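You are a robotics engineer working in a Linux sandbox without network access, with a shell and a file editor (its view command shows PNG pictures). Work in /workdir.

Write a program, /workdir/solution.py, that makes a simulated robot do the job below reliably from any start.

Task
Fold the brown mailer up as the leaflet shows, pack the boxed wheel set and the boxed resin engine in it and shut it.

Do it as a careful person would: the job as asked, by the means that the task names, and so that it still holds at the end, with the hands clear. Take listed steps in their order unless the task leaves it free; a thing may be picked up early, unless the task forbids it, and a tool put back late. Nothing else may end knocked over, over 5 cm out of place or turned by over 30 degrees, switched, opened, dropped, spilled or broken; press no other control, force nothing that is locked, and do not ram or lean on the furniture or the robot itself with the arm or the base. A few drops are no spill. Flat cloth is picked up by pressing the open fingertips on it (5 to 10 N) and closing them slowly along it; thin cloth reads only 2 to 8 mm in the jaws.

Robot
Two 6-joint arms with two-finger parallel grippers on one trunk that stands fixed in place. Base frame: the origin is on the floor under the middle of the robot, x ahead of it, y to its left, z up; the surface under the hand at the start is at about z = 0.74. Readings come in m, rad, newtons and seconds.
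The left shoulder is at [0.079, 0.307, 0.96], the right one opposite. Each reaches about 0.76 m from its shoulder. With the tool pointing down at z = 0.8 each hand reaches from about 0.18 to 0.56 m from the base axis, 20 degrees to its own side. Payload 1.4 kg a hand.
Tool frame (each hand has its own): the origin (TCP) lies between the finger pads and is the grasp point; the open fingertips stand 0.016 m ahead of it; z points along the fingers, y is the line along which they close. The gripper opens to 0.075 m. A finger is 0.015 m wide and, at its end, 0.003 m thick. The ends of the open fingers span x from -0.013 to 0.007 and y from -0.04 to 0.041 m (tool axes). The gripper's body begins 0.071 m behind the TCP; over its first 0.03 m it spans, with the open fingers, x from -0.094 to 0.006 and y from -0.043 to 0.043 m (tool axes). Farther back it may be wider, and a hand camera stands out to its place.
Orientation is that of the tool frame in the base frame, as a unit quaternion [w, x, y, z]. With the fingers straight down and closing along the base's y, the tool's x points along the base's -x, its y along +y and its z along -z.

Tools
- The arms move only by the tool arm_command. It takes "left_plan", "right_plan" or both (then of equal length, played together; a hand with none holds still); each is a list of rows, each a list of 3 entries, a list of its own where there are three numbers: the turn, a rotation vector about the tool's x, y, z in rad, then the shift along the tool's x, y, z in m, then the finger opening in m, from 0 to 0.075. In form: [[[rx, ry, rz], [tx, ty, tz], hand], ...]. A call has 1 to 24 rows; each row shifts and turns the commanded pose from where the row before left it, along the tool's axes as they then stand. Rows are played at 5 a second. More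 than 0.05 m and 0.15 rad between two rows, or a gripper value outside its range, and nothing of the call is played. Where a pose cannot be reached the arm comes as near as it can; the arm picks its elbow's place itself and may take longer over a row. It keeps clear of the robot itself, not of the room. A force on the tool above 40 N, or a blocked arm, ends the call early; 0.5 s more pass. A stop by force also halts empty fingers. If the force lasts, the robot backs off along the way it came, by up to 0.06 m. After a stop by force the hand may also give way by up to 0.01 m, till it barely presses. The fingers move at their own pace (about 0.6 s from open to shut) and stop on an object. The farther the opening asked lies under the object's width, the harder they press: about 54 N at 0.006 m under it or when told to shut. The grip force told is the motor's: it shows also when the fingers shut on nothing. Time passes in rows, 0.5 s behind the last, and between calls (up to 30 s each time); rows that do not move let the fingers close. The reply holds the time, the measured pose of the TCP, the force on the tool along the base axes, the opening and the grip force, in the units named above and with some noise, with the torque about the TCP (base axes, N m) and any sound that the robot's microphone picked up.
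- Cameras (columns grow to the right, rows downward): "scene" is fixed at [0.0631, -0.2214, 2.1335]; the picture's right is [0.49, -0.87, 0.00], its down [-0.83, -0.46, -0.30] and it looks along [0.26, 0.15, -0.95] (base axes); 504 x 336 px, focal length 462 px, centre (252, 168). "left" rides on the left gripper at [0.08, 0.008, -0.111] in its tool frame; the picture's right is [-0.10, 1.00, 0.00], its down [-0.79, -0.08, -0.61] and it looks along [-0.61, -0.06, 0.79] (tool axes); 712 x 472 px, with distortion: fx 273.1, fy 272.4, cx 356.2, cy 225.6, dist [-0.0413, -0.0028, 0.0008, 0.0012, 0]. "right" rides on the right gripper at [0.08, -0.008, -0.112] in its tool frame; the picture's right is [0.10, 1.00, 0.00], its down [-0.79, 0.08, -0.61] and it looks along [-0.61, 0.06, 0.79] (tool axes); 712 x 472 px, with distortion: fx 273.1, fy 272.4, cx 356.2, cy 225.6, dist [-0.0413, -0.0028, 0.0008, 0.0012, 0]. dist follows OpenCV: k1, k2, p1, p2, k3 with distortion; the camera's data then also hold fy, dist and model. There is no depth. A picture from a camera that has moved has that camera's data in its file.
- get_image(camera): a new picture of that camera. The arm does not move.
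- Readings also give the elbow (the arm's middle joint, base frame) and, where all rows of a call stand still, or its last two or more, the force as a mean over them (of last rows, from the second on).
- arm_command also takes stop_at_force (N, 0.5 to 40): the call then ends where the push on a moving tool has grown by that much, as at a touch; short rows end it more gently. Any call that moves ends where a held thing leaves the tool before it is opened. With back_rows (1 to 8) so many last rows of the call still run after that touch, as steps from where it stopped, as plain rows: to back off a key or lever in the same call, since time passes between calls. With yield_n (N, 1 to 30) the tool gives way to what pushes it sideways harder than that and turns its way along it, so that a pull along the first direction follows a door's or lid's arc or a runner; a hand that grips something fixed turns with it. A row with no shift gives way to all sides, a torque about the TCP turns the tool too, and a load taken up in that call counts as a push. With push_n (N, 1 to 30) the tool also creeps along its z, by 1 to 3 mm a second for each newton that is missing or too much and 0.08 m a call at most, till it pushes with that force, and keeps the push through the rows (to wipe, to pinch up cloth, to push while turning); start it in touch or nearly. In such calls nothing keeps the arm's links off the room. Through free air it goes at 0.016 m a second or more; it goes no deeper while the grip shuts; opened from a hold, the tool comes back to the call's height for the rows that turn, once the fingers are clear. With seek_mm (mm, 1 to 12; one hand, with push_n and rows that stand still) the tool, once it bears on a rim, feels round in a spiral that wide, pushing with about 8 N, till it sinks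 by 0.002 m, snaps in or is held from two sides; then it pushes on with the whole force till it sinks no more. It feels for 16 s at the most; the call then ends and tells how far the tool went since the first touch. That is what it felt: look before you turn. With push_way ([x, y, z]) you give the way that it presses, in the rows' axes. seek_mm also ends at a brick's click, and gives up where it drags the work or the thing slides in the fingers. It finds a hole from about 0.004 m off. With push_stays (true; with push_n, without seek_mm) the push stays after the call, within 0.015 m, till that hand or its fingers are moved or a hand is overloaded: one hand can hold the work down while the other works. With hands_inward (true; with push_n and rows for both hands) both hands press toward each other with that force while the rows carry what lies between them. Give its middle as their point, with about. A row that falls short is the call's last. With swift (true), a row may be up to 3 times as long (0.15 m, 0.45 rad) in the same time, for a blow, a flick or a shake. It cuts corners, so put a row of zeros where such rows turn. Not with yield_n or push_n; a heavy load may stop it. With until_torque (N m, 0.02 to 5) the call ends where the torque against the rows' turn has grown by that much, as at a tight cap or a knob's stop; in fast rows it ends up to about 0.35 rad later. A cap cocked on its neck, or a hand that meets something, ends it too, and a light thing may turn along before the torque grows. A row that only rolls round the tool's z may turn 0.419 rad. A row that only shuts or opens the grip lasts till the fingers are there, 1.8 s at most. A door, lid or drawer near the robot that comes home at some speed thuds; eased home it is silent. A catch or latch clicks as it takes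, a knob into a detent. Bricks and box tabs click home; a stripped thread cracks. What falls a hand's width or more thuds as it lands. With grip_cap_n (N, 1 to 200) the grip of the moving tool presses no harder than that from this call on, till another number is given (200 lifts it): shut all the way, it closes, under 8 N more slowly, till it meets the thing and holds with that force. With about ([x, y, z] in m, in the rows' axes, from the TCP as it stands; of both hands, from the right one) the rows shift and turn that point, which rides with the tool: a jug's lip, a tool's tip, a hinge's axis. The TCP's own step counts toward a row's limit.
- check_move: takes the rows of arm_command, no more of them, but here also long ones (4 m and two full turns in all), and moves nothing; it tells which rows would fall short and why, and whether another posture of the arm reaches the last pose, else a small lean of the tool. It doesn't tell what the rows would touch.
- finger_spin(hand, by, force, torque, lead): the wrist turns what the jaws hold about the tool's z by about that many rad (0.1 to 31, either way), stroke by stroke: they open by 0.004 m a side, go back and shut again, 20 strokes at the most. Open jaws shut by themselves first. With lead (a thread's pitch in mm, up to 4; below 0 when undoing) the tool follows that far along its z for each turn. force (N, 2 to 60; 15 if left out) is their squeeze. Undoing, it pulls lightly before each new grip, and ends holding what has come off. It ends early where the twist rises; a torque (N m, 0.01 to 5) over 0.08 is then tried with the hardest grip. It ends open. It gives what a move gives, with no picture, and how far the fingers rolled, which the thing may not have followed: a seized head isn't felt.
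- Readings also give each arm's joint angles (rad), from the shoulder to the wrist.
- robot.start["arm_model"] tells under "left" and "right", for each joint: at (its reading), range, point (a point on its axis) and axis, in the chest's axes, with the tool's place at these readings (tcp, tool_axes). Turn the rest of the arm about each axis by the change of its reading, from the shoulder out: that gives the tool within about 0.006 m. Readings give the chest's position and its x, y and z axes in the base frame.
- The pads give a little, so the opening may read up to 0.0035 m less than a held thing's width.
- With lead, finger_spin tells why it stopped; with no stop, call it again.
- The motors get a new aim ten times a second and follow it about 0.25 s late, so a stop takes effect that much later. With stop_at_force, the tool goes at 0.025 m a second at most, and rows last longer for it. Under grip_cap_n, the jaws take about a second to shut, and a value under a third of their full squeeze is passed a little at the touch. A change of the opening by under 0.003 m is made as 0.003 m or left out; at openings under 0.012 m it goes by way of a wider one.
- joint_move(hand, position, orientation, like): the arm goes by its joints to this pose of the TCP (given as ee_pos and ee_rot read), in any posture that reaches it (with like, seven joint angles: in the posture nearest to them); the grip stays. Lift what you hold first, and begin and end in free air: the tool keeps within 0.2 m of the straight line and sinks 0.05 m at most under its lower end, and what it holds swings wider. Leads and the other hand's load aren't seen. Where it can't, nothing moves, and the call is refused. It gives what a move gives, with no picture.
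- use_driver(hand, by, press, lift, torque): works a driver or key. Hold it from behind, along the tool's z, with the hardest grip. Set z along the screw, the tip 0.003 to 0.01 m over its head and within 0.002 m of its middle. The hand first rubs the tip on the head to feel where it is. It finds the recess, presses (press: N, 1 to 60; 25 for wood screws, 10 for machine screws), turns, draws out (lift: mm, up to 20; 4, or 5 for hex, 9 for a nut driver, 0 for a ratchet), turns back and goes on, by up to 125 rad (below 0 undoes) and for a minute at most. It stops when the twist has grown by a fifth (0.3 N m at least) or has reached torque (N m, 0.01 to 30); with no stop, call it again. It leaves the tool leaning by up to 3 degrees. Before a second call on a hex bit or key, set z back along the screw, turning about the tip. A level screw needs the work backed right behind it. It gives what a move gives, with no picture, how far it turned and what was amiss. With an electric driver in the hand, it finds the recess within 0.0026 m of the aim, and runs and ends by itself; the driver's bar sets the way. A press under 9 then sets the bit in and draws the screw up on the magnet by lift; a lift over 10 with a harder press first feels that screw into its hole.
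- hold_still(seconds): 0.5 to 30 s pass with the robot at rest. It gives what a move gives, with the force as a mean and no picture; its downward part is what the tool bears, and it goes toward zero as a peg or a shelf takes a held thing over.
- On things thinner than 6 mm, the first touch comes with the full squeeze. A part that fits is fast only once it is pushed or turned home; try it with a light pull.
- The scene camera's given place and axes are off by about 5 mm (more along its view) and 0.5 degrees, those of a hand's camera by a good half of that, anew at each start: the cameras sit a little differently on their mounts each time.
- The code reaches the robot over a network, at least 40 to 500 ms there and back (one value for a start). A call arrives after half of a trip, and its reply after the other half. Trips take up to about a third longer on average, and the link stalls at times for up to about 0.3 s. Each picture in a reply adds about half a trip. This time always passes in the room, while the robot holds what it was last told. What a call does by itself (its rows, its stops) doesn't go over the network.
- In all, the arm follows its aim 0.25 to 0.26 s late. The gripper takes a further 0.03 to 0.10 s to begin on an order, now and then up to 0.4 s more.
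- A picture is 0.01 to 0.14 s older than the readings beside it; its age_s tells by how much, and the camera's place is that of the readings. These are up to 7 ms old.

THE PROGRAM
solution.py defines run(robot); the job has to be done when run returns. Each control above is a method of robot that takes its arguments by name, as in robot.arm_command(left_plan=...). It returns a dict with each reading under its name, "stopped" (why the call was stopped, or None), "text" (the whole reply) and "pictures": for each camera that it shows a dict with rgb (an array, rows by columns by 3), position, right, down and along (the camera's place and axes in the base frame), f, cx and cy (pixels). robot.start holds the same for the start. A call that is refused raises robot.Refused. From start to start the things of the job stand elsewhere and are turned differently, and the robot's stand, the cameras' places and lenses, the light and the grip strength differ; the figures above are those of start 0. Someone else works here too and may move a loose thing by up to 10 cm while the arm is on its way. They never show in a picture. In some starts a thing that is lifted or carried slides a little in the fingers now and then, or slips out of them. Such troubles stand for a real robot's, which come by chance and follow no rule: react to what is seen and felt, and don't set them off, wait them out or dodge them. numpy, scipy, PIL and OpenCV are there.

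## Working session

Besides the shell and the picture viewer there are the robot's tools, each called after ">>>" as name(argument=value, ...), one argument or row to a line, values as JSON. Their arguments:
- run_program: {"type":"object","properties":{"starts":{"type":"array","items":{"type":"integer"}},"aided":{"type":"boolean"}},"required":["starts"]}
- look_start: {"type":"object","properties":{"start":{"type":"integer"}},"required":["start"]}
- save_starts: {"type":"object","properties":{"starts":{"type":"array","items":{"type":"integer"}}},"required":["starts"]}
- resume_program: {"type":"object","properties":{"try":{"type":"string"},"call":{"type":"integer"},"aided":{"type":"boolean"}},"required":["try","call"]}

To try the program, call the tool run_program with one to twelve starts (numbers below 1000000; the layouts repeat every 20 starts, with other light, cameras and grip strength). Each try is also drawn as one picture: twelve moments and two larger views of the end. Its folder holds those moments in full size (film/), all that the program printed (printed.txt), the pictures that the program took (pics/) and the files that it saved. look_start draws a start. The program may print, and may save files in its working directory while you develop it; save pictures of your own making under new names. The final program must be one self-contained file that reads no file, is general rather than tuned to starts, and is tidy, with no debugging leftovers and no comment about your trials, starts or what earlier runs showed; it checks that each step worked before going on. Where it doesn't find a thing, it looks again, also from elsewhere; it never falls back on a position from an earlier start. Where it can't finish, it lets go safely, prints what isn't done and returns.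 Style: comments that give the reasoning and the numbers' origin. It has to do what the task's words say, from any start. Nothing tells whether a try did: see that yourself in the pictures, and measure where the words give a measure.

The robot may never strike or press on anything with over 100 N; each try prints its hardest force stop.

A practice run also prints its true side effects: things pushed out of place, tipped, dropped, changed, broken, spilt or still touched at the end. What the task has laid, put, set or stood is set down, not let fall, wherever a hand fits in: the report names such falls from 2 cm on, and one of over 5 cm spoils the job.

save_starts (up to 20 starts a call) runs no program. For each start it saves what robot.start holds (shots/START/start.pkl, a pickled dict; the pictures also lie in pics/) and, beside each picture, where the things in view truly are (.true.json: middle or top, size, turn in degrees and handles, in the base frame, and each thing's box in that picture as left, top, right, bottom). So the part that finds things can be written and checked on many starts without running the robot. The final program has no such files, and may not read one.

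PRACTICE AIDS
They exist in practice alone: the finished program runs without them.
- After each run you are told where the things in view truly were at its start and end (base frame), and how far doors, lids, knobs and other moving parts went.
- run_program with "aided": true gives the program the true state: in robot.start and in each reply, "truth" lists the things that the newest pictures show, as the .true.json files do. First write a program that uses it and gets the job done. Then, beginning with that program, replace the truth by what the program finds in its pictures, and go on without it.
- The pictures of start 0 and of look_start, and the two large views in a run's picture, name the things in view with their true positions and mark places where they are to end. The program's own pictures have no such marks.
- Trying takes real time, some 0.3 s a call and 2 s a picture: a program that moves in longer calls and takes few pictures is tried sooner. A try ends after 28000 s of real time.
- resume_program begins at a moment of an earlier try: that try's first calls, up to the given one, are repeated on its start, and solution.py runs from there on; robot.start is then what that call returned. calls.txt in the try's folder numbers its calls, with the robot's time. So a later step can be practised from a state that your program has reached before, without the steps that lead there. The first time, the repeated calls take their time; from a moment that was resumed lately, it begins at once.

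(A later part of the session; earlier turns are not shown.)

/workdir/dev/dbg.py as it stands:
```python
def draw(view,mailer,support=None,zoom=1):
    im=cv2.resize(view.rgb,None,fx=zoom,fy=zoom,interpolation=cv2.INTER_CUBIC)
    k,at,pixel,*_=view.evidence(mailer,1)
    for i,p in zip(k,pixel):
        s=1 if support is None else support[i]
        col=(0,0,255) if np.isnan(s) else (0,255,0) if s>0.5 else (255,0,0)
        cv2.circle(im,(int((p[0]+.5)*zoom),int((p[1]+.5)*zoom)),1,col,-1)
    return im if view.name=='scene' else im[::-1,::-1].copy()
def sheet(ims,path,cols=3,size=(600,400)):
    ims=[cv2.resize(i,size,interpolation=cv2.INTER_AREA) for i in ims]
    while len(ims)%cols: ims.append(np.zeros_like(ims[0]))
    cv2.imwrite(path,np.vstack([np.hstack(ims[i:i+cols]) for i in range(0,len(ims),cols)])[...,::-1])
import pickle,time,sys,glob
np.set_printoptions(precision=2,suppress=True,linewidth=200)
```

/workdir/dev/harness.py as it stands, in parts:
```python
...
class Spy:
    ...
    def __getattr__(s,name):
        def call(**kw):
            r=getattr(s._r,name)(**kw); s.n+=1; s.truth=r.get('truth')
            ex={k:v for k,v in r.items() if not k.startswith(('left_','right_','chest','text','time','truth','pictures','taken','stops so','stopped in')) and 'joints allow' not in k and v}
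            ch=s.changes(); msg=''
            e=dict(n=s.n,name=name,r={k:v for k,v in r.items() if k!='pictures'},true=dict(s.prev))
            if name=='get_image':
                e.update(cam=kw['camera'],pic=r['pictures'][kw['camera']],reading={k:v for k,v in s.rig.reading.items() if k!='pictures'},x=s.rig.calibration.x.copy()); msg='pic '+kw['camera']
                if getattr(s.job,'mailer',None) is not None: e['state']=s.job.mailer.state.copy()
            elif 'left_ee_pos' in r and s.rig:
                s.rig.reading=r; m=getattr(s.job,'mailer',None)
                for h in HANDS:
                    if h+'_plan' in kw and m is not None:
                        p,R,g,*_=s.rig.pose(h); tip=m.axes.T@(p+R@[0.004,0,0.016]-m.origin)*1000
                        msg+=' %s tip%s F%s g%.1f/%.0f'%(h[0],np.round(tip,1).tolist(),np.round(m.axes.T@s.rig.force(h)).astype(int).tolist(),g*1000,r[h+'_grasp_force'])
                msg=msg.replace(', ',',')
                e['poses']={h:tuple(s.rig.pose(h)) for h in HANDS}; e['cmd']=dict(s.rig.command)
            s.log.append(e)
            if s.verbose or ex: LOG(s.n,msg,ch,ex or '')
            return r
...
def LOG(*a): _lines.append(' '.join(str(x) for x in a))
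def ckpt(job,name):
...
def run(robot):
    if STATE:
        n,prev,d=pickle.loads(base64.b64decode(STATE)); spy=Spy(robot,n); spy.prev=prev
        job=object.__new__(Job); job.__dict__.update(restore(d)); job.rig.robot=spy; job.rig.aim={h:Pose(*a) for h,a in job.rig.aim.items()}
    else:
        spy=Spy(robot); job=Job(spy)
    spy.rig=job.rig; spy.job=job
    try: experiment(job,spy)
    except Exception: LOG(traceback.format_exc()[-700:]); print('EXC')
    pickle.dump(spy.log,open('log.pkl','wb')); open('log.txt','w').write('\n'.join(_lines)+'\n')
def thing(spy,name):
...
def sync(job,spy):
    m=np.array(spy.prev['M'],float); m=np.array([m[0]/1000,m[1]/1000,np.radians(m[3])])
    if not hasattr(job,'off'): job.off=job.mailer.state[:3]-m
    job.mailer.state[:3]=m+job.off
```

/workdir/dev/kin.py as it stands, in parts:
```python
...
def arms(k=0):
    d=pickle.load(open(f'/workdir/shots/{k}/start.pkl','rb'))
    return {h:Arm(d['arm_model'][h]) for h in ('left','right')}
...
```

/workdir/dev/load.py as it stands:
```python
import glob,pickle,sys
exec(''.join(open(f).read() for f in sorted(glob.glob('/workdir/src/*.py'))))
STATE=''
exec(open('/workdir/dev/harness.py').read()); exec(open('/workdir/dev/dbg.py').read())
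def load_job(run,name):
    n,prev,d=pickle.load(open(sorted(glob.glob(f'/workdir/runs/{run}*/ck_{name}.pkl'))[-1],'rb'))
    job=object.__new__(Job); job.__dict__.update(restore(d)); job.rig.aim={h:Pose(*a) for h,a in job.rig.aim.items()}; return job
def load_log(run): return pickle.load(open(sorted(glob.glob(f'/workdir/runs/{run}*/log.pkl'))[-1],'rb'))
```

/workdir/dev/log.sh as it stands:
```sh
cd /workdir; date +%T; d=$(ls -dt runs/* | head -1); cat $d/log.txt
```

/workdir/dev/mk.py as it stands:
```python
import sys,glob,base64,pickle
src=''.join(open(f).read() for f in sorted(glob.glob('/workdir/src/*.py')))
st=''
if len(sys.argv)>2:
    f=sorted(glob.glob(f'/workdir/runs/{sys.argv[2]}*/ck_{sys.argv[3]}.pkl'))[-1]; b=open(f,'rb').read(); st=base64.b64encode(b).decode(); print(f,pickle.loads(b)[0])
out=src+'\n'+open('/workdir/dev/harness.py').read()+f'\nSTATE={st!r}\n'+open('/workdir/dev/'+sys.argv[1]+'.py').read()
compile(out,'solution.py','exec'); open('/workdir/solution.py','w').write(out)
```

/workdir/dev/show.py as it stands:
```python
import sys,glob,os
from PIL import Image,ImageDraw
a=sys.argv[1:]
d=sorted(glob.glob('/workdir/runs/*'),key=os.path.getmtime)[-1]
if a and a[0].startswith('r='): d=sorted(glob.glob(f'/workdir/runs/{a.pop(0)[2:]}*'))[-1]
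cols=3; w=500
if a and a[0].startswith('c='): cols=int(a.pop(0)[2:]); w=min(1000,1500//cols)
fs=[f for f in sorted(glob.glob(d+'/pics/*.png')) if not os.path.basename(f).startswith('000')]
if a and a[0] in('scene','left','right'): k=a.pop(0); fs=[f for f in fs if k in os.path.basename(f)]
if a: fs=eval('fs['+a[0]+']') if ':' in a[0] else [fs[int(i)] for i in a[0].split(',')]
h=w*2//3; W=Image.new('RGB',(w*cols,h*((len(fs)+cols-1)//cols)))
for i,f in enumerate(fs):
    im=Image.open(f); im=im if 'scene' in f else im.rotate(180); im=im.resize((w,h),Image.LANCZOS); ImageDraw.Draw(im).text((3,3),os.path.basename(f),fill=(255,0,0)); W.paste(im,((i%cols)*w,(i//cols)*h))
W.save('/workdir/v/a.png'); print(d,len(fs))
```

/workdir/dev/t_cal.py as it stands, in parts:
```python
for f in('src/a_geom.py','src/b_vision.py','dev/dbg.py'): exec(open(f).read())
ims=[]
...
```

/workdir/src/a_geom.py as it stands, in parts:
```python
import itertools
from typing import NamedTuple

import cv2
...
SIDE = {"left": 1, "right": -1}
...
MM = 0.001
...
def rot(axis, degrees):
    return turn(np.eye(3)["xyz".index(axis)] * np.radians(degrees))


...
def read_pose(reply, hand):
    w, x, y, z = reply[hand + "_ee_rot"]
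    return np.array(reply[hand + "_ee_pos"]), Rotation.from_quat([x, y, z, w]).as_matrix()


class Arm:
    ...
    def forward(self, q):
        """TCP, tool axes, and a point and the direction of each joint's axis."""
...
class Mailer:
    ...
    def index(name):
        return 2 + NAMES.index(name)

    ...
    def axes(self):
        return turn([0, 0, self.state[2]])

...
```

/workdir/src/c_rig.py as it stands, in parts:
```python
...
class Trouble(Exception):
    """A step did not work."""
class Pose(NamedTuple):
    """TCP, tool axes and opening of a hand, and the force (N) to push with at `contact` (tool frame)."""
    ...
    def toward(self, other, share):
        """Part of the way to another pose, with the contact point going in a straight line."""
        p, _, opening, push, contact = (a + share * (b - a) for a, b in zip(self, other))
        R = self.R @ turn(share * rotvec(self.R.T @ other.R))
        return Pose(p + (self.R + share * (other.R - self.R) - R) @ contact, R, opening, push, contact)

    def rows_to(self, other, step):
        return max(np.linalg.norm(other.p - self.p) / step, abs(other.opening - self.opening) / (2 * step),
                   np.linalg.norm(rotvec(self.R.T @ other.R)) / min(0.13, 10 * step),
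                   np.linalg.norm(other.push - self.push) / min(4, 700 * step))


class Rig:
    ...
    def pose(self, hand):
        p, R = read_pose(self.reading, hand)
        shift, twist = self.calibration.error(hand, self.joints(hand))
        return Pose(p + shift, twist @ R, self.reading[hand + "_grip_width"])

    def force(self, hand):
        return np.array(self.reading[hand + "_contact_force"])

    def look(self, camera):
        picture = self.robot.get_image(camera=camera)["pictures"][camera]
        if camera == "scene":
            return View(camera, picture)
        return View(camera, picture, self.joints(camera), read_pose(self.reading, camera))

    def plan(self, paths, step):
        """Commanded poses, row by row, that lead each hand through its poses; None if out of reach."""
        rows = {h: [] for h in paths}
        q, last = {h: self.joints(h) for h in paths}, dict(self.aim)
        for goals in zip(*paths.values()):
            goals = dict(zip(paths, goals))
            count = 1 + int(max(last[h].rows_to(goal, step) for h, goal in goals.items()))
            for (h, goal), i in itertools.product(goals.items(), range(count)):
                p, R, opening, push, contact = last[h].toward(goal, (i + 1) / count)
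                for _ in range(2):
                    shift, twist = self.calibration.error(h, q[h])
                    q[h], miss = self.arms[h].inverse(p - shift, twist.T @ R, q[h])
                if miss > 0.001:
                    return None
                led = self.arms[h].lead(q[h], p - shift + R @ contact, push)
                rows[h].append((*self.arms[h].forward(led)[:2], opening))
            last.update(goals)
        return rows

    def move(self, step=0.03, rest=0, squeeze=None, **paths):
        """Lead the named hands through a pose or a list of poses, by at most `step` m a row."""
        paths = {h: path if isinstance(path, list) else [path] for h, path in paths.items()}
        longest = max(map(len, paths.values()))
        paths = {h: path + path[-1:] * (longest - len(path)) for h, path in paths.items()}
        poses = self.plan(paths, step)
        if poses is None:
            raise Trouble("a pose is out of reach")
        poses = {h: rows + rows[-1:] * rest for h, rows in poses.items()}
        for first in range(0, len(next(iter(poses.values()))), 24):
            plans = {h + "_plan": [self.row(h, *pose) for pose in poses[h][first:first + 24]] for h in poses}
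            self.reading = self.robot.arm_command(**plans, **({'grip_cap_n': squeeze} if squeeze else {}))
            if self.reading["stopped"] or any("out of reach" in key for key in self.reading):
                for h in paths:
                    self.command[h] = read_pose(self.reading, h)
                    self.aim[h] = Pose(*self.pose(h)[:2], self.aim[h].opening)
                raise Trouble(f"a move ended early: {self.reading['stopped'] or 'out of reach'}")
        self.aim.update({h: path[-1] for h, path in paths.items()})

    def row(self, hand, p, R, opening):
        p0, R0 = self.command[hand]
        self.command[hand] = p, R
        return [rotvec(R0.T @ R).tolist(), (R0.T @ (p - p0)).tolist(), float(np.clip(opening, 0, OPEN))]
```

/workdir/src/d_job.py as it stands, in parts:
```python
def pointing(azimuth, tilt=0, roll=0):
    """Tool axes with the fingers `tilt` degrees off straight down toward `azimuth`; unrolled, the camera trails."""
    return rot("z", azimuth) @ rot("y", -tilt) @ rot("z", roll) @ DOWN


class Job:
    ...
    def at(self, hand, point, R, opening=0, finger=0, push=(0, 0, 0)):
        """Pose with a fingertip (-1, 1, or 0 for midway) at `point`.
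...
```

```bash
sh /workdir/dev/log.sh; cd /workdir; python3 dev/show.py
```

```text
10:32:49
31  r tip[-87.8,-57.8,91.1] F[-2,-2,1] g75.0/0  
32 pic right  
33  r tip[-86.4,-55.1,19.8] F[1,0,1] g75.0/0  
34  r tip[-89.0,-57.7,1.3] F[0,0,7] g75.0/0  
35  r tip[-89.4,-58.3,2.0] F[1,0,9] g63.8/7 M=(390,-45,1,0,0) F=1 
36  r tip[-76.8,-57.9,22.8] F[-5,0,14] g60.2/0 F=0 
37 pic right  
38  r tip[-94.4,-56.7,15.6] F[2,1,11] g74.5/0  
39  r tip[-98.6,-55.8,2.0] F[-1,0,14] g74.5/0  
40  r tip[-93.0,-55.9,1.9] F[-2,-1,10] g59.1/0 M=(389,-45,1,0,0) 
41  r tip[-77.7,-56.3,22.6] F[-3,0,14] g58.5/0  
42 pic right  
43  r tip[-95.7,-55.3,16.0] F[1,1,12] g74.5/0  
44  r tip[-100.5,-56.2,2.7] F[-1,-1,17] g74.8/0  
45  r tip[-92.5,-56.7,1.9] F[-1,0,10] g59.4/0 M=(388,-46,1,0,0) 
46  r tip[-77.8,-56.7,23.0] F[-4,0,13] g58.5/0  
47 pic right  
48  r tip[-96.0,-55.5,16.3] F[2,1,11] g74.5/0  
49  r tip[-101.2,-56.4,2.9] F[0,0,14] g74.8/0  
50  r tip[-92.6,-56.8,1.9] F[-1,1,10] g59.4/0 M=(387,-46,1,0,0) 
51  r tip[-77.0,-55.9,22.8] F[-5,0,14] g58.5/0 M=(388,-46,1,0,0) 
52 pic right  
53  r tip[-94.8,-55.4,16.3] F[2,2,12] g74.5/0  
54  r tip[-99.6,-57.1,2.8] F[0,1,13] g74.8/0  
CKPT r3 54
55   
56   
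57 pic right  
/workdir/runs/019_start16 7
```

```bash
cd /workdir; python3 - <<'E'
exec(open('/workdir/dev/load.py').read())
job=load_job('011','cal'); m=job.mailer
for run,ns in(('014',(33,34,36,38)),('015',(33,34,35)),('018',(33,34,35)),('019',(33,34,35,36,38,39,40))):
  for e in load_log(run):
    if e['n'] in ns:
        p,R,g=e['poses']['right'][:3]
        print(run,e['n'],[ (m.axes.T@(p+R@[0.004,s*g/2,0.016]-m.origin)*1000).round(1).tolist() for s in(1,-1)], 'lean',np.degrees(np.arcsin(R[2,1])).round(1), e['r']['right_ft_torque'])
E
```

```text
014 33 [[-123.5, -42.7, 18.9], [-48.6, -43.2, 22.5]] lean -2.8 [-0.03, 0.01, 0.05]
014 34 [[-128.2, -45.0, -1.8], [-53.5, -45.1, 0.5]] lean -1.8 [0.06, -0.04, -0.04]
014 36 [[-123.6, -45.0, -2.1], [-55.6, -45.0, 0.2]] lean -1.9 [0.08, -0.5, 0.0]
014 38 [[-122.3, -45.9, 4.5], [-54.7, -46.1, 0.5]] lean 3.3 [-0.02, -0.54, 0.0]
015 33 [[-122.8, -42.6, 18.9], [-47.9, -42.7, 22.8]] lean -2.9 [-0.03, 0.05, 0.02]
015 34 [[-127.6, -44.8, -2.1], [-52.6, -44.6, 0.0]] lean -1.7 [0.0, -0.5, -0.01]
015 35 [[-121.7, -45.9, -1.7], [-54.0, -45.9, 0.0]] lean -1.4 [-0.02, -0.66, 0.01]
018 33 [[-122.1, -43.1, 19.2], [-47.2, -43.2, 23.4]] lean -3.2 [-0.03, 0.02, 0.07]
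018 34 [[-126.5, -46.0, -1.6], [-51.7, -46.9, 0.6]] lean -1.6 [-0.08, 0.52, 0.22]
018 35 [[-124.9, -46.4, -2.3], [-53.9, -47.4, -0.5]] lean -1.4 [-0.09, -0.19, 0.07]
019 33 [[-123.9, -55.0, 19.0], [-48.9, -55.2, 20.6]] lean -1.3 [-0.05, 0.04, 0.04]
019 34 [[-126.5, -57.6, 1.1], [-51.5, -57.8, 1.6]] lean -0.4 [-0.04, -0.23, -0.03]
019 35 [[-121.3, -58.3, 2.0], [-57.5, -58.4, 2.0]] lean 0.0 [-0.07, -0.34, 0.01]
019 36 [[-97.0, -57.7, 45.2], [-56.6, -58.2, 0.5]] lean 47.9 [0.02, -0.18, 0.01]
019 38 [[-128.9, -56.4, 29.6], [-59.9, -57.0, 1.6]] lean 22.1 [0.06, -0.32, 0.07]
019 39 [[-135.8, -55.8, 3.2], [-61.4, -55.8, 0.9]] lean 1.8 [0.03, -0.49, -0.05]
019 40 [[-122.6, -55.9, 2.3], [-63.5, -55.8, 1.5]] lean 0.7 [0.04, -0.27, 0.03]
```

View /workdir/v/a.png

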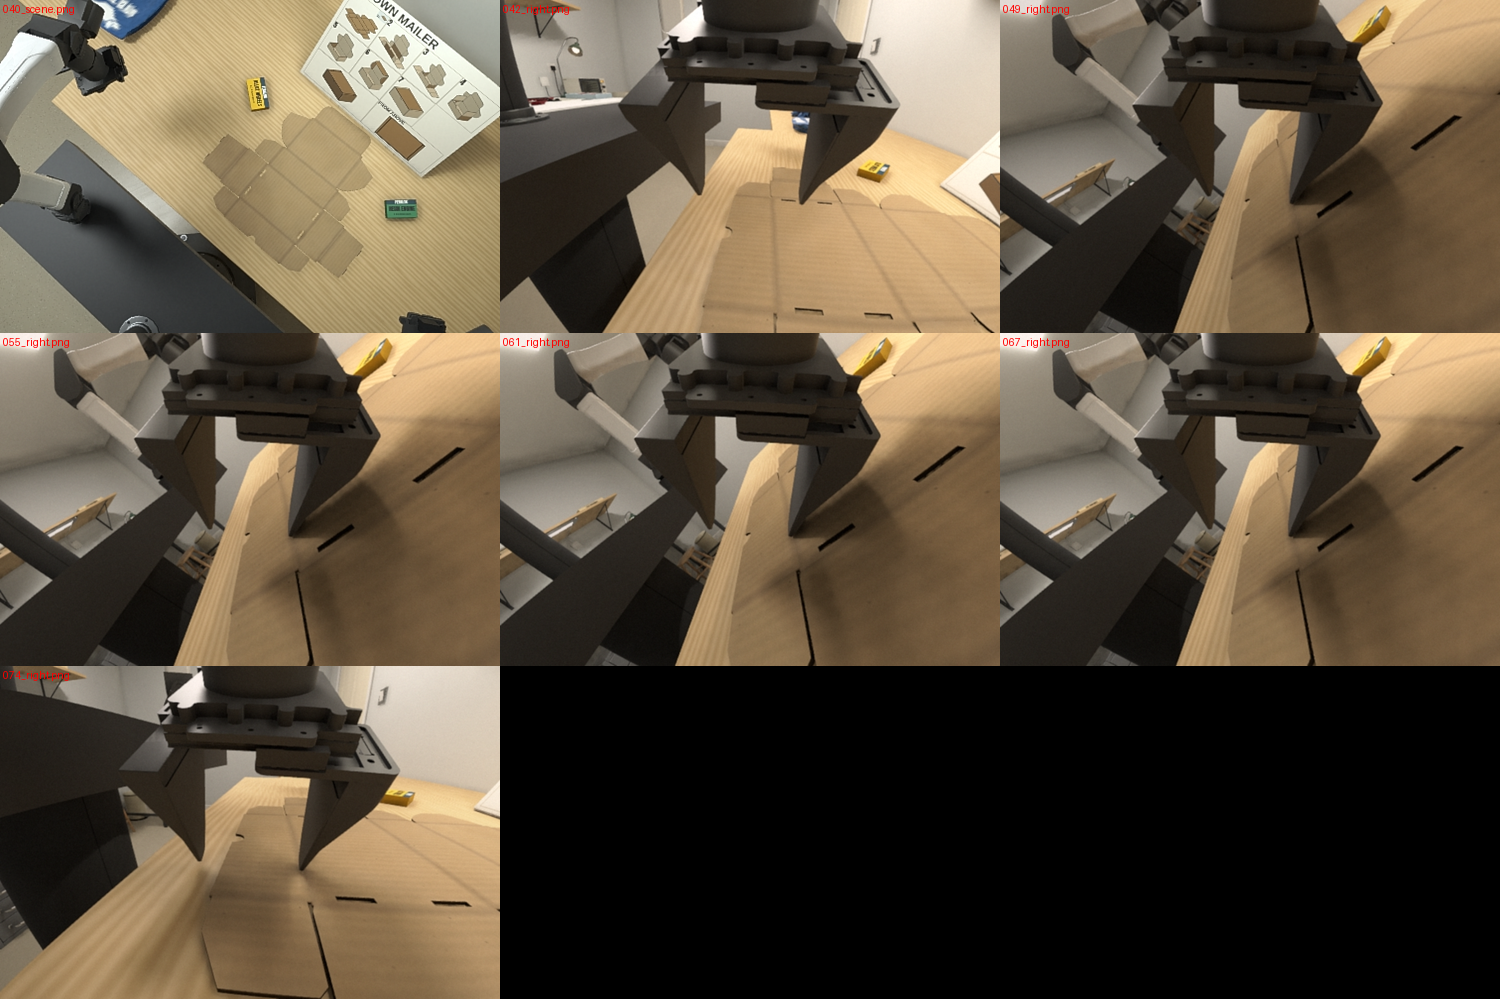

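```bash
cd /workdir; python3 - <<'E'
s=open('dev/harness.py').read()
a=s.index("                        p,R,g,*_=s.rig.pose(h)"); b=s.index("                msg=msg.replace")
s=s[:a]+'''                        p,R,g,*_=s.rig.pose(h); f=lambda v:','.join('%.0f'%x for x in v); mir=np.array([1,SIDE[h],1])
                        tips=[m.axes.T@(p+R@[0.004,k*SIDE[h]*g/2,0.016]-m.origin)*1000*mir for k in((-1,1) if g>0.006 else (0,))]
                        msg+=' %s %s F%s g%.1f/%.0f'%(h[0].upper(),'|'.join(map(f,tips)),f(m.axes.T@s.rig.force(h)*mir),g*1000,r[h+'_grasp_force'])
'''+s[b:]
open('dev/harness.py','w').write(s)
E
cat > dev/x1.py <<'E'
def experiment(job,spy):
    rig=job.rig; at=job.at
    spy.verbose=True
    def P(x,z,a,g,f=0,under=0,both=False):
        p=at('right',(x,55,z),rot('y',a)@pointing(-90,28),g,1,(0,0,-f)); return p._replace(opening=(g-under)*MM,contact=p.contact*[1,0.3 if both else 1,1])
    rig.move(right=[P(-49,90,0,75)]); rig.look('right'); sync(job,spy)
    rig.move(right=[P(-48,18,-2,75)]); rig.move(right=[P(-48,1,-2,75),P(-48,1,-2,75,20,0,True)],step=0.004,rest=2)
    for i in range(4):
        g=max(8,68*np.cos(np.radians(spy.prev.get('F',0)+(3 if i else 0))))
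        rig.move(right=P(-50,1,-2,g,20,8,True),step=0.01,rest=3,squeeze=10)
        rig.move(right=P(-50,1,1,g,18,8),step=0.001)
        rig.move(right=[P(-51,1,a,g,18,8) for a in(10,20,30,40,48)],step=0.008,rest=1)
        rig.look('right')
        if spy.prev.get('F',0)<20: return
        rig.move(right=P(-51,1,20,75,12),step=0.01,rest=0)
        rig.move(right=P(-50,1,-2,75,12),step=0.01)
        sync(job,spy)
    ckpt(job,'r3')
    rig.robot.hold_still(seconds=10)
    rig.robot.hold_still(seconds=20)
    rig.look('right')
E
python3 dev/mk.py x1 011 cal
```

```text
/workdir/runs/011_start16/ck_cal.pkl 30
```

>>> resume_program(
  try="011_start16",
  call=30,
  aided=true,
)

```text
start 16: the program ran to its end; ended at 66 s after 8 calls; force stops 0; side effects: swap mailer is still touched; picture: runs/020_start16/film.png
truly, at the start (base frame, m): brown mailer middle [0.39, -0.045, 0.741], turned -90.0 degrees; boxed wheel set middle [0.571, 0.189, 0.749], turned -130.0 degrees; brown mailer inside top [0.394, -0.045, 0.743], turned -90.0 degrees; boxed resin engine middle [0.573, -0.282, 0.749], turned -49.0 degrees; brown mailer right inner wall middle [0.39, -0.239, 0.741], turned to 0.0 degrees (shut 90.0, open 0.0); brown mailer right wall top middle [0.39, -0.205, 0.741], turned to 0.0 degrees (shut 90.0, open 0.0); brown mailer right front ear middle [0.303, -0.16, 0.741], turned to -0.0 degrees (shut 90.0, open 0.0); brown mailer left inner wall middle [0.389, 0.149, 0.741], turned to 0.0 degrees (shut 90.0, open 0.0); folded blue t-shirt middle [0.56, 0.653, 0.771], turned -89.0 degrees; brown mailer right outer wall middle [0.39, -0.17, 0.741], turned to -0.0 degrees (shut 90.0, open 0.0); folded blue t-shirt middle [0.563, 0.657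, 0.75], turned -91.0 degrees; brown mailer left wall top middle [0.389, 0.115, 0.741], turned to 0.0 degrees (shut 90.0, open 0.0)
truly, at the end (base frame, m): brown mailer middle [0.39, -0.045, 0.742], turned -90.0 degrees; boxed wheel set middle [0.571, 0.189, 0.749], turned -130.0 degrees; brown mailer inside top [0.394, -0.045, 0.743], turned -90.0 degrees; boxed resin engine middle [0.573, -0.282, 0.749], turned -49.0 degrees; brown mailer right front ear middle [0.305, -0.161, 0.748], turned to 0.0 degrees (shut 90.0, open 0.0); brown mailer front wall middle [0.303, -0.046, 0.749], turned to 13.3 degrees (shut 90.0, open 0.0); brown mailer right outer wall middle [0.391, -0.17, 0.742], turned to 0.0 degrees (shut 90.0, open 0.0); brown mailer right wall top middle [0.391, -0.205, 0.742], turned to 0.0 degrees (shut 90.0, open 0.0); brown mailer right inner wall middle [0.391, -0.239, 0.742], turned to 0.0 degrees (shut 90.0, open 0.0); brown mailer right back ear middle [0.478, -0.16, 0.742], turned to 0.0 degrees (shut 90.0, open 0.0); brown mailer back wall middle [0.478, -0.045, 0.742], turned to 0.0 degrees (shut 90.0, open 0.0); brown mailer left front ear middle [0.304, 0.069, 0.748], turned to 0.0 degrees (shut 90.0, open 0.0); brown mailer left outer wall middle [0.39, 0.08, 0.742], turned to 0.1 degrees (shut 90.0, open 0.0); brown mailer left wall top middle [0.389, 0.115, 0.742], turned to 0.0 degrees (shut 90.0, open 0.0); brown mailer left back ear middle [0.476, 0.07, 0.742], turned to 0.0 degrees (shut 90.0, open 0.0); brown mailer right lid wing middle [0.566, -0.15, 0.742], turned to 0.0 degrees (shut 90.0, open 0.0)
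truly, parts that move: brown mailer right inner wall turns from 90 (shut) to 0 (open) degrees: 0 at the start, 0 to 0 on the way, 0 at the end; brown mailer right wall top turns from 90 (shut) to 0 (open) degrees: 0 at the start, 0 to 0 on the way, 0 at the end; brown mailer right front ear turns from 90 (shut) to 0 (open) degrees: -0 at the start, -0 to -0 on the way, 0 at the end; brown mailer left inner wall turns from 90 (shut) to 0 (open) degrees: 0 at the start, 0 to 0 on the way, 0 at the end; brown mailer right outer wall turns from 90 (shut) to 0 (open) degrees: -0 at the start, -0 to -0 on the way, 0 at the end; brown mailer left wall top turns from 90 (shut) to 0 (open) degrees: 0 at the start, 0 to 0 on the way, 0 at the end; brown mailer right back ear turns from 90 (shut) to 0 (open) degrees: 0 at the start, 0 to 0 on the way, 0 at the end; brown mailer left front ear turns from 90 (shut) to 0 (open) degrees: -0 at the start, -0 to -0 on the way, 0 at the end
```

```bash
sh /workdir/dev/log.sh; cd /workdir; python3 dev/show.py right
```

```text
10:48:19
31  R -125,57,91|-50,58,91 F-2,2,1 g75.0/0  
32 pic right  
33  R -123,56,18|-48,56,21 F1,0,0 g75.0/0  
34  R -128,59,-2|-53,59,-0 F-0,1,19 g75.0/0  
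35  R -124,60,-2|-53,60,-0 F0,-0,17 g70.8/6 M=(389,-45,1,0,0) 
36  R -124,60,2|-55,60,-0 F-4,1,19 g68.9/12 M=(389,-45,0,0,0) F=3 
37  R -94,58,44|-53,58,1 F-1,-0,17 g59.4/0 M=(390,-45,1,0,0) F=13 
38 pic right  
/workdir/runs/020_start16 2
```

```bash
cd /workdir; sed -i 's/if spy.prev.get(.F.,0)<20: return/if spy.prev.get("F",0)<3: return/; s/range(4)/range(5)/; s/rig.move(right=\[P(-51,1,a,g,18,8) for a in(10,20,30,40,48)\],step=0.008,rest=1)/for a in(20,35,48): rig.move(right=P(-51,1,a,g,22,8),step=0.008)/' dev/x1.py; python3 dev/mk.py x1 011 cal
```

```text
/workdir/runs/011_start16/ck_cal.pkl 30
```

>>> resume_program(
  try="011_start16",
  call=30,
  aided=true,
)

```text
start 16: the program ran to its end; ended at 149 s after 47 calls; force stops 0; side effects: swap mailer is still touched; swap mailer front is still touched; picture: runs/021_start16/film.png
truly, at the start (base frame, m): brown mailer middle [0.39, -0.045, 0.741], turned -90.0 degrees; boxed wheel set middle [0.571, 0.189, 0.749], turned -130.0 degrees; brown mailer inside top [0.394, -0.045, 0.743], turned -90.0 degrees; boxed resin engine middle [0.573, -0.282, 0.749], turned -49.0 degrees; brown mailer right inner wall middle [0.39, -0.239, 0.741], turned to 0.0 degrees (shut 90.0, open 0.0); brown mailer right wall top middle [0.39, -0.205, 0.741], turned to 0.0 degrees (shut 90.0, open 0.0); brown mailer right front ear middle [0.303, -0.16, 0.741], turned to -0.0 degrees (shut 90.0, open 0.0); brown mailer left inner wall middle [0.389, 0.149, 0.741], turned to 0.0 degrees (shut 90.0, open 0.0); folded blue t-shirt middle [0.56, 0.653, 0.771], turned -89.0 degrees; brown mailer right outer wall middle [0.39, -0.17, 0.741], turned to -0.0 degrees (shut 90.0, open 0.0); folded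 blue t-shirt middle [0.563, 0.657, 0.75], turned -91.0 degrees; brown mailer left wall top middle [0.389, 0.115, 0.741], turned to 0.0 degrees (shut 90.0, open 0.0)
truly, at the end (base frame, m): brown mailer middle [0.387, -0.046, 0.742], turned -90.0 degrees; boxed wheel set middle [0.571, 0.189, 0.749], turned -130.0 degrees; brown mailer inside top [0.391, -0.046, 0.743], turned -90.0 degrees; boxed resin engine middle [0.573, -0.282, 0.749], turned -49.0 degrees; brown mailer right front ear middle [0.312, -0.162, 0.765], turned to 0.0 degrees (shut 90.0, open 0.0); brown mailer front wall middle [0.311, -0.047, 0.765], turned to 49.8 degrees (shut 90.0, open 0.0); brown mailer right outer wall middle [0.388, -0.171, 0.742], turned to 0.0 degrees (shut 90.0, open 0.0); brown mailer right wall top middle [0.388, -0.206, 0.742], turned to -0.0 degrees (shut 90.0, open 0.0); brown mailer right inner wall middle [0.388, -0.241, 0.742], turned to -0.0 degrees (shut 90.0, open 0.0); brown mailer left front ear middle [0.311, 0.068, 0.765], turned to 0.0 degrees (shut 90.0, open 0.0); brown mailer right back ear middle [0.474, -0.161, 0.742], turned to 0.0 degrees (shut 90.0, open 0.0); brown mailer back wall middle [0.475, -0.046, 0.742], turned to -0.0 degrees (shut 90.0, open 0.0); brown mailer left outer wall middle [0.387, 0.079, 0.742], turned to 0.1 degrees (shut 90.0, open 0.0); brown mailer left wall top middle [0.387, 0.113, 0.742], turned to -0.0 degrees (shut 90.0, open 0.0); brown mailer left back ear middle [0.473, 0.069, 0.742], turned to 0.0 degrees (shut 90.0, open 0.0); brown mailer left inner wall middle [0.386, 0.148, 0.742], turned to -0.0 degrees (shut 90.0, open 0.0)
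truly, parts that move: brown mailer right inner wall turns from 90 (shut) to 0 (open) degrees: 0 at the start, 0 to 0 on the way, -0 at the end; brown mailer right wall top turns from 90 (shut) to 0 (open) degrees: 0 at the start, 0 to 0 on the way, -0 at the end; brown mailer right front ear turns from 90 (shut) to 0 (open) degrees: -0 at the start, -0 to -0 on the way, 0 at the end; brown mailer left inner wall turns from 90 (shut) to 0 (open) degrees: 0 at the start, 0 to 0 on the way, -0 at the end; brown mailer right outer wall turns from 90 (shut) to 0 (open) degrees: -0 at the start, -0 to -0 on the way, 0 at the end; brown mailer left wall top turns from 90 (shut) to 0 (open) degrees: 0 at the start, 0 to 0 on the way, -0 at the end; brown mailer right back ear turns from 90 (shut) to 0 (open) degrees: 0 at the start, 0 to 0 on the way, 0 at the end; brown mailer left front ear turns from 90 (shut) to 0 (open) degrees: -0 at the start, -0 to -0 on the way, 0 at the end
```

```bash
sh /workdir/dev/log.sh; cd /workdir; python3 dev/show.py right
```

```text
10:51:57
31  R -125,57,91|-50,58,91 F-2,2,1 g75.0/0  
32 pic right  
33  R -123,56,18|-48,56,21 F1,0,0 g75.0/0  
34  R -128,59,-2|-53,59,-0 F-0,1,19 g75.0/0  
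35  R -124,60,-2|-53,60,-0 F0,-0,17 g70.8/6 M=(389,-45,1,0,0) 
36  R -124,60,2|-55,60,-0 F-4,1,19 g68.9/12 M=(389,-45,0,0,0) F=3 
37  R -116,59,23|-54,59,1 F-5,1,24 g65.8/11 F=24 
38  R -105,59,35|-54,59,1 F-3,-1,19 g61.6/5 M=(390,-45,0,0,0) F=37 
39  R -95,59,43|-55,59,0 F-3,1,21 g58.5/7 M=(391,-45,0,0,0) F=49 
40 pic right  
41  R -127,57,29|-57,57,2 F3,-0,12 g74.5/0 M=(391,-45,1,0,0) F=19 
42  R -135,57,2|-60,57,1 F1,0,15 g74.8/0 F=18 
43  R -120,60,-1|-62,60,0 F-5,-0,22 g58.0/11 M=(390,-45,1,0,0) F=16 
44  R -120,60,3|-63,60,0 F-3,1,20 g58.0/11 M=(391,-45,1,0,0) F=20 
45  R -113,59,21|-59,59,1 F-3,1,22 g57.7/9 F=38 
46  R -103,59,33|-56,59,1 F-3,-0,21 g57.4/9 F=53 
47  R -94,59,42|-55,58,-0 F-6,3,22 g57.4/7 M=(391,-45,0,0,0) F=66 
48 pic right  
49  R -128,55,29|-59,56,2 F3,1,14 g73.9/0 M=(391,-45,1,0,0) F=28 
50  R -135,57,2|-60,57,1 F0,1,12 g74.5/0 F=27 
51  R -116,60,-1|-61,59,-0 F-3,-0,21 g54.9/10 M=(390,-46,1,0,0) 
52  R -117,60,2|-62,59,0 F-2,1,20 g54.6/8 F=30 
53  R -109,59,19|-59,58,1 F-4,0,21 g53.5/9 F=50 
54  R -100,59,30|-57,58,1 F-4,2,21 g52.9/6 M=(390,-46,0,0,0) F=64 
55  R -91,59,38|-55,58,0 F-3,1,21 g52.1/7 F=78 
56 pic right  
57  R -128,56,31|-59,57,2 F-0,-0,12 g74.5/0 M=(390,-46,1,0,0) F=33 
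58  R -135,56,2|-61,56,1 F-1,0,15 g74.8/0  
59  R -109,59,-1|-62,58,-0 F-1,-0,22 g46.8/1 M=(388,-46,1,0,0) F=40 
60  R -109,58,1|-62,58,0 F-2,-1,17 g46.8/1 F=43 
61  R -102,57,16|-58,57,1 F-3,-1,19 g46.5/0 M=(388,-46,0,0,0) F=61 
62  R -95,57,26|-56,57,0 F-5,1,20 g46.2/0 F=76 
63  R -86,57,33|-55,56,-0 F-5,-0,20 g45.9/0 F=89 
64 pic right  
65  R -127,55,29|-58,55,2 F1,-0,15 g74.2/0 M=(389,-46,1,0,0) F=44 
66  R -135,56,2|-60,56,1 F0,2,14 g74.5/0  
67  R -110,59,-1|-61,59,-0 F-4,1,22 g49.0/0 M=(387,-46,1,0,0) F=43 
68  R -99,58,1|-62,58,0 F-3,1,17 g37.5/1 M=(387,-47,1,0,0) F=54 
69  R -93,58,13|-58,58,1 F-4,-1,21 g37.0/0 M=(387,-47,0,0,0) F=73 
70  R -87,58,21|-56,57,0 F-3,0,21 g36.7/0 F=88 
71  R -82,57,28|-55,57,-1 F-3,1,21 g38.9/0 F=98 
72 pic right  
73  R -128,55,29|-59,56,2 F2,0,12 g73.9/0 M=(387,-47,1,0,0) F=50 
74  R -135,57,2|-61,57,1 F0,1,15 g74.2/0  
CKPT r3 74
75   
76  M=(387,-46,1,0,0) 
77 pic right  
/workdir/runs/021_start16 7
```

```bash
cd /workdir; cat > dev/x1.py <<'E'
def experiment(job,spy):
    rig=job.rig; at=job.at
    spy.verbose=True
    def P(x,z,a,g,f=0,fin=1):
        return at('right',(x,55,z),rot('y',a)@pointing(-90,28),g,fin,(0,0,-f))
    for a in(15,30,48):
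        rig.move(right=[P(-53,1,0,6,8),P(-53,1,a,6,8)],step=0.01,rest=2,squeeze=15)
        if a==30: rig.robot.hold_still(seconds=20)
        rig.move(right=P(-53,1,15,70,8),step=0.01,rest=2)
    rig.move(right=[P(-53,1,0,6,8),P(-53,1,48,6,8)],step=0.01,rest=2,squeeze=15)
    rig.move(left=at('left',(35,70,100),pointing(-90,40))); rig.move(left=at('left',(35,70,15),pointing(-90,40))); rig.move(left=[at('left',(35,70,1),pointing(-90,40)),at('left',(35,70,1),pointing(-90,40),push=(0,0,-15))],step=0.005)
    rig.move(right=P(-53,1,15,70,8),step=0.01,rest=2)
    rig.move(right=[P(-53,1,15,70),P(-35,90,15,70),P(-110,90,0,0),P(-110,35,0,0)],step=0.015)
    def A(a,r=45): return P(-56.5-r*np.cos(np.radians(a)),r*np.sin(np.radians(a)),0,0)
    for a in(140,155,170,178):
        sync(job,spy)
        rig.move(right=[A(b) for b in np.arange(45,a,15)]+[A(a)],step=0.01,rest=2)
        rig.look('right')
        rig.move(right=[A(b) for b in np.arange(45,a,15)][::-1],step=0.015,rest=2)
    rig.robot.hold_still(seconds=10)
    rig.robot.hold_still(seconds=20)
    rig.look('right')
E
python3 dev/mk.py x1 021 r3
```

```text
/workdir/runs/021_start16/ck_r3.pkl 74
```

>>> resume_program(
  try="021_start16",
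  call=74,
  aided=true,
)

```text
start 16: the program ran to its end; ended at 153 s after 6 calls; force stops 0; side effects: swap mailer is still touched; swap mailer front is still touched; picture: runs/022_start16/film.png
truly, at the start (base frame, m): brown mailer middle [0.39, -0.045, 0.741], turned -90.0 degrees; boxed wheel set middle [0.571, 0.189, 0.749], turned -130.0 degrees; brown mailer inside top [0.394, -0.045, 0.743], turned -90.0 degrees; boxed resin engine middle [0.573, -0.282, 0.749], turned -49.0 degrees; brown mailer right inner wall middle [0.39, -0.239, 0.741], turned to 0.0 degrees (shut 90.0, open 0.0); brown mailer right wall top middle [0.39, -0.205, 0.741], turned to 0.0 degrees (shut 90.0, open 0.0); brown mailer right front ear middle [0.303, -0.16, 0.741], turned to -0.0 degrees (shut 90.0, open 0.0); brown mailer left inner wall middle [0.389, 0.149, 0.741], turned to 0.0 degrees (shut 90.0, open 0.0); folded blue t-shirt middle [0.56, 0.653, 0.771], turned -89.0 degrees; brown mailer right outer wall middle [0.39, -0.17, 0.741], turned to -0.0 degrees (shut 90.0, open 0.0); folded blue t-shirt middle [0.563, 0.657, 0.75], turned -91.0 degrees; brown mailer left wall top middle [0.389, 0.115, 0.741], turned to 0.0 degrees (shut 90.0, open 0.0)
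truly, at the end (base frame, m): brown mailer middle [0.389, -0.046, 0.743], turned -90.0 degrees; boxed wheel set middle [0.571, 0.189, 0.749], turned -130.0 degrees; brown mailer inside top [0.393, -0.046, 0.745], turned -90.0 degrees; boxed resin engine middle [0.573, -0.282, 0.749], turned -49.0 degrees; brown mailer right front ear middle [0.353, -0.161, 0.767], turned to -0.2 degrees (shut 90.0, open 0.0); brown mailer front wall middle [0.354, -0.046, 0.768], turned to 132.4 degrees (shut 90.0, open 0.0); brown mailer right outer wall middle [0.388, -0.171, 0.743], turned to 0.3 degrees (shut 90.0, open 0.0); brown mailer right wall top middle [0.388, -0.206, 0.744], turned to -0.0 degrees (shut 90.0, open 0.0); brown mailer right back ear middle [0.475, -0.162, 0.742], turned to 0.1 degrees (shut 90.0, open 0.0); brown mailer right inner wall middle [0.388, -0.24, 0.744], turned to -0.0 degrees (shut 90.0, open 0.0); brown mailer back wall middle [0.477, -0.047, 0.742], turned to 1.8 degrees (shut 90.0, open 0.0); brown mailer left front ear middle [0.354, 0.069, 0.767], turned to 0.0 degrees (shut 90.0, open 0.0); brown mailer left outer wall middle [0.389, 0.079, 0.744], turned to 0.1 degrees (shut 90.0, open 0.0); brown mailer left back ear middle [0.476, 0.068, 0.742], turned to 0.0 degrees (shut 90.0, open 0.0); brown mailer right lid wing middle [0.563, -0.152, 0.742], turned to 0.1 degrees (shut 90.0, open 0.0); brown mailer left wall top middle [0.39, 0.114, 0.744], turned to -0.0 degrees (shut 90.0, open 0.0)
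truly, parts that move: brown mailer right inner wall turns from 90 (shut) to 0 (open) degrees: 0 at the start, 0 to 0 on the way, -0 at the end; brown mailer right wall top turns from 90 (shut) to 0 (open) degrees: 0 at the start, 0 to 0 on the way, -0 at the end; brown mailer right front ear turns from 90 (shut) to 0 (open) degrees: -0 at the start, -0.2 to -0 on the way, -0.2 at the end; brown mailer left inner wall turns from 90 (shut) to 0 (open) degrees: 0 at the start, 0 to 0 on the way, -0 at the end; brown mailer right outer wall turns from 90 (shut) to 0 (open) degrees: -0 at the start, -0 to 0.3 on the way, 0.3 at the end; brown mailer left wall top turns from 90 (shut) to 0 (open) degrees: 0 at the start, 0 to 0 on the way, -0 at the end; brown mailer right back ear turns from 90 (shut) to 0 (open) degrees: 0 at the start, 0 to 0.1 on the way, 0.1 at the end; brown mailer left front ear turns from 90 (shut) to 0 (open) degrees: -0 at the start, -0 to -0 on the way, 0 at the end
EXC
```

```bash
sh /workdir/dev/log.sh; cd /workdir; python3 dev/show.py right
```

```text
11:00:26
75  R -87,56,12|-56,56,2 F0,0,10 g32.5/0 M=(386,-47,1,0,0) F=77 
76  R -123,55,21|-56,55,2 F0,1,10 g69.7/0 M=(387,-47,1,0,0) F=50 
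77  R -73,56,14|-54,56,2 F-2,-1,8 g22.7/1 M=(387,-47,0,0,0) F=100 
78  M=(387,-47,0,-1,0) F=114 
79  R -124,54,22|-56,54,2 F2,1,9 g70.3/0 M=(387,-47,1,-1,0) F=67 
80  R -53,54,9 F6,-1,-1 g2.8/31 M=(389,-46,2,0,2) F=132 B=2 {'stopped': 'stopped in row 15 (right hand): the held thing left the tool; the commanded pose is now the measured one'}
Traceback (most recent call last):
  File "solution.py", line 711, in run
    try: experiment(job,spy)
         ~~~~~~~~~~^^^^^^^^^
  File "solution.py", line 728, in experiment
    rig.move(right=[P(-53,1,0,6,8),P(-53,1,a,6,8)],step=0.01,rest=2,squeeze=15)
    ~~~~~~~~^^^^^^^^^^^^^^^^^^^^^^^^^^^^^^^^^^^^^^^^^^^^^^^^^^^^^^^^^^^^^^^^^^^
  File "solution.py", line 582, in move
    raise Trouble(f"a move ended early: {self.reading['stopped'] or 'out of reach'}")
<run_path>.Trouble: a move ended early: stopped in row 15 (right hand): the held thing left the tool; the commanded pose is now the measured one
Traceback (most recent call last):
AttributeError: '_idat' object has no attribute 'fileno'

During handling of the above exception, another exception occurred:

Traceback (most recent call last):
  File "/workdir/dev/show.py", line 14, in <module>
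    W.save('/workdir/v/a.png'); print(d,len(fs))
    ~~~~~~^^^^^^^^^^^^^^^^^^^^
ValueError: cannot write empty image
```

```bash
cd /workdir; python3 - <<'E'
s=open('src/c_rig.py').read()
a=s.index('        poses = {h: rows + rows[-1:] * rest'); b=s.index('    def row(')
s=s[:a]+'''        self.play({h: rows + rows[-1:] * rest for h, rows in poses.items()}, squeeze)
        self.aim.update({h: path[-1] for h, path in paths.items()})

    def play(self, poses, squeeze):
        """Send commanded poses, 24 to a call."""
        options = {"grip_cap_n": squeeze} if squeeze else {}
        while any(poses.values()):
            # After a stop the command starts again at the measured pose, so the way back may need several rows.
            now = {h: Pose(*self.command[h], poses[h][0].opening) for h in poses}
            count = int(max(now[h].rows_to(poses[h][0], 0.04) for h in poses))
            poses = {h: [now[h].toward(rows[0], (i + 1) / (count + 1)) for i in range(count)] + rows
                     for h, rows in poses.items()}
            plans = {h + "_plan": [self.row(h, *pose[:3]) for pose in rows[:24]] for h, rows in poses.items()}
            self.reading = self.robot.arm_command(**plans, **options)
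            stop = self.reading["stopped"] or next((key for key in self.reading if "out of reach" in key), None)
            played = 24
            if stop:
                self.command.update({h: read_pose(self.reading, h) for h in poses})
                # Card that swings between the fingers counts as a lost thing; that is no reason to stop.
                if "held thing left" not in stop:
                    self.aim.update({h: Pose(*self.pose(h)[:2], self.aim[h].opening) for h in poses})
                    raise Trouble(f"a move ended early: {stop}")
                played = int(re.search(r"\\d+", stop).group())
            poses = {h: rows[played:] for h, rows in poses.items()}

'''+s[b:]
s=s.replace("rows[h].append((*self.arms[h].forward(led)[:2], opening))","rows[h].append(Pose(*self.arms[h].forward(led)[:2], opening))")
open('src/c_rig.py','w').write(s)
s=open('src/a_geom.py').read()
s=s.replace('import itertools\n','import itertools\nimport re\n')
open('src/a_geom.py','w').write(s)
s=open('dev/harness.py').read()
s=s.replace("    pickle.dump(spy.log,","    ckpt(job,'end')\n    pickle.dump(spy.log,").replace("except Exception: LOG(traceback.format_exc()[-700:]); print('EXC')","except Exception as x: LOG([(f.name,f.line[:60]) for f in traceback.extract_tb(x.__traceback__)[1:]],repr(x)); print('EXC')")
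open('dev/harness.py','w').write(s)
s=open('dev/show.py').read()
s=s.replace("h=w*2//3;","if not fs: sys.exit('no pictures')\nh=w*2//3;")
open('dev/show.py','w').write(s)
E
sed -i 's/for a in(15,30,48):/for a in(30,48):/; s/squeeze=15/squeeze=200/g; s/if a==30: rig.robot.hold_still(seconds=20)/pass/' dev/x1.py
python3 dev/mk.py x1 021 r3
```

```text
/workdir/runs/021_start16/ck_r3.pkl 74
```

>>> resume_program(
  try="021_start16",
  call=74,
  aided=true,
)

```text
start 16: the program ran to its end; ended at 119 s after 1 calls; force stops 1, the hardest at 40 N; side effects: swap mailer front is still touched; picture: runs/023_start16/film.png
truly, at the start (base frame, m): brown mailer middle [0.39, -0.045, 0.741], turned -90.0 degrees; boxed wheel set middle [0.571, 0.189, 0.749], turned -130.0 degrees; brown mailer inside top [0.394, -0.045, 0.743], turned -90.0 degrees; boxed resin engine middle [0.573, -0.282, 0.749], turned -49.0 degrees; brown mailer right inner wall middle [0.39, -0.239, 0.741], turned to 0.0 degrees (shut 90.0, open 0.0); brown mailer right wall top middle [0.39, -0.205, 0.741], turned to 0.0 degrees (shut 90.0, open 0.0); brown mailer right front ear middle [0.303, -0.16, 0.741], turned to -0.0 degrees (shut 90.0, open 0.0); brown mailer left inner wall middle [0.389, 0.149, 0.741], turned to 0.0 degrees (shut 90.0, open 0.0); folded blue t-shirt middle [0.56, 0.653, 0.771], turned -89.0 degrees; brown mailer right outer wall middle [0.39, -0.17, 0.741], turned to -0.0 degrees (shut 90.0, open 0.0); folded blue t-shirt middle [0.563, 0.657, 0.75], turned -91.0 degrees; brown mailer left wall top middle [0.389, 0.115, 0.741], turned to 0.0 degrees (shut 90.0, open 0.0)
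truly, at the end (base frame, m): brown mailer middle [0.375, -0.046, 0.742], turned -91.0 degrees; boxed wheel set middle [0.571, 0.189, 0.749], turned -130.0 degrees; brown mailer inside top [0.379, -0.046, 0.743], turned -91.0 degrees; boxed resin engine middle [0.573, -0.282, 0.749], turned -49.0 degrees; brown mailer right front ear middle [0.312, -0.159, 0.772], turned to 0.0 degrees (shut 90.0, open 0.0); brown mailer front wall middle [0.314, -0.045, 0.773], turned to 81.8 degrees (shut 90.0, open 0.0); brown mailer right outer wall middle [0.372, -0.171, 0.742], turned to 0.1 degrees (shut 90.0, open 0.0); brown mailer right wall top middle [0.371, -0.206, 0.742], turned to -0.0 degrees (shut 90.0, open 0.0); brown mailer right inner wall middle [0.371, -0.24, 0.742], turned to -0.0 degrees (shut 90.0, open 0.0); brown mailer right back ear middle [0.459, -0.163, 0.742], turned to 0.1 degrees (shut 90.0, open 0.0); brown mailer back wall middle [0.463, -0.048, 0.742], turned to 0.3 degrees (shut 90.0, open 0.0); brown mailer left front ear middle [0.316, 0.07, 0.772], turned to 0.0 degrees (shut 90.0, open 0.0); brown mailer left outer wall middle [0.377, 0.079, 0.742], turned to 0.0 degrees (shut 90.0, open 0.0); brown mailer left wall top middle [0.378, 0.114, 0.742], turned to -0.0 degrees (shut 90.0, open 0.0); brown mailer left back ear middle [0.464, 0.067, 0.742], turned to 0.0 degrees (shut 90.0, open 0.0); brown mailer right lid wing middle [0.547, -0.155, 0.742], turned to 0.0 degrees (shut 90.0, open 0.0)
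truly, parts that move: brown mailer right inner wall turns from 90 (shut) to 0 (open) degrees: 0 at the start, 0 to 0 on the way, -0 at the end; brown mailer right wall top turns from 90 (shut) to 0 (open) degrees: 0 at the start, 0 to 0 on the way, -0 at the end; brown mailer right front ear turns from 90 (shut) to 0 (open) degrees: -0 at the start, -0 to -0 on the way, 0 at the end; brown mailer left inner wall turns from 90 (shut) to 0 (open) degrees: 0 at the start, 0 to 0 on the way, -0 at the end; brown mailer right outer wall turns from 90 (shut) to 0 (open) degrees: -0 at the start, -0 to 0.1 on the way, 0.1 at the end; brown mailer left wall top turns from 90 (shut) to 0 (open) degrees: 0 at the start, 0 to 0 on the way, -0 at the end; brown mailer front wall turns from 90 (shut) to 0 (open) degrees: 49.8 at the start, 49.8 to 81.8 on the way, 81.8 at the end; brown mailer left front ear turns from 90 (shut) to 0 (open) degrees: 0 at the start, 0 to 0 on the way, 0 at the end
EXC
```

```bash
sh /workdir/dev/log.sh; cd /workdir; python3 dev/show.py right
```

```text
11:17:39
75  R -77,52,4|-71,52,4 F1,-1,0 g6.2/2 M=(375,-46,1,-1,0) F=82 {'stopped': 'stopped in row 4 (right hand): the force on the tool passed its limit at 40 N (the readings are from after the stop); the commanded pose is now the measured one'}
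[('experiment', 'rig.move(right=[P(-53,1,0,6,8),P(-53,1,a,6,8)],step=0.01,res'), ('move', 'self.play({h: rows + rows[-1:] * rest for h, rows in poses.i'), ('play', 'raise Trouble(f"a move ended early: {stop}")')] Trouble('a move ended early: stopped in row 4 (right hand): the force on the tool passed its limit at 40 N (the readings are from after the stop); the commanded pose is now the measured one')
CKPT end 75no pictures
```

```bash
cd /workdir; sed -i 's/step=0.01,rest=2,squeeze=200/step=0.003,rest=4,squeeze=15/g; s/for a in(30,48):/for a in(35,):/' dev/x1.py
python3 dev/mk.py x1 021 r3
```

```text
/workdir/runs/021_start16/ck_r3.pkl 74
```

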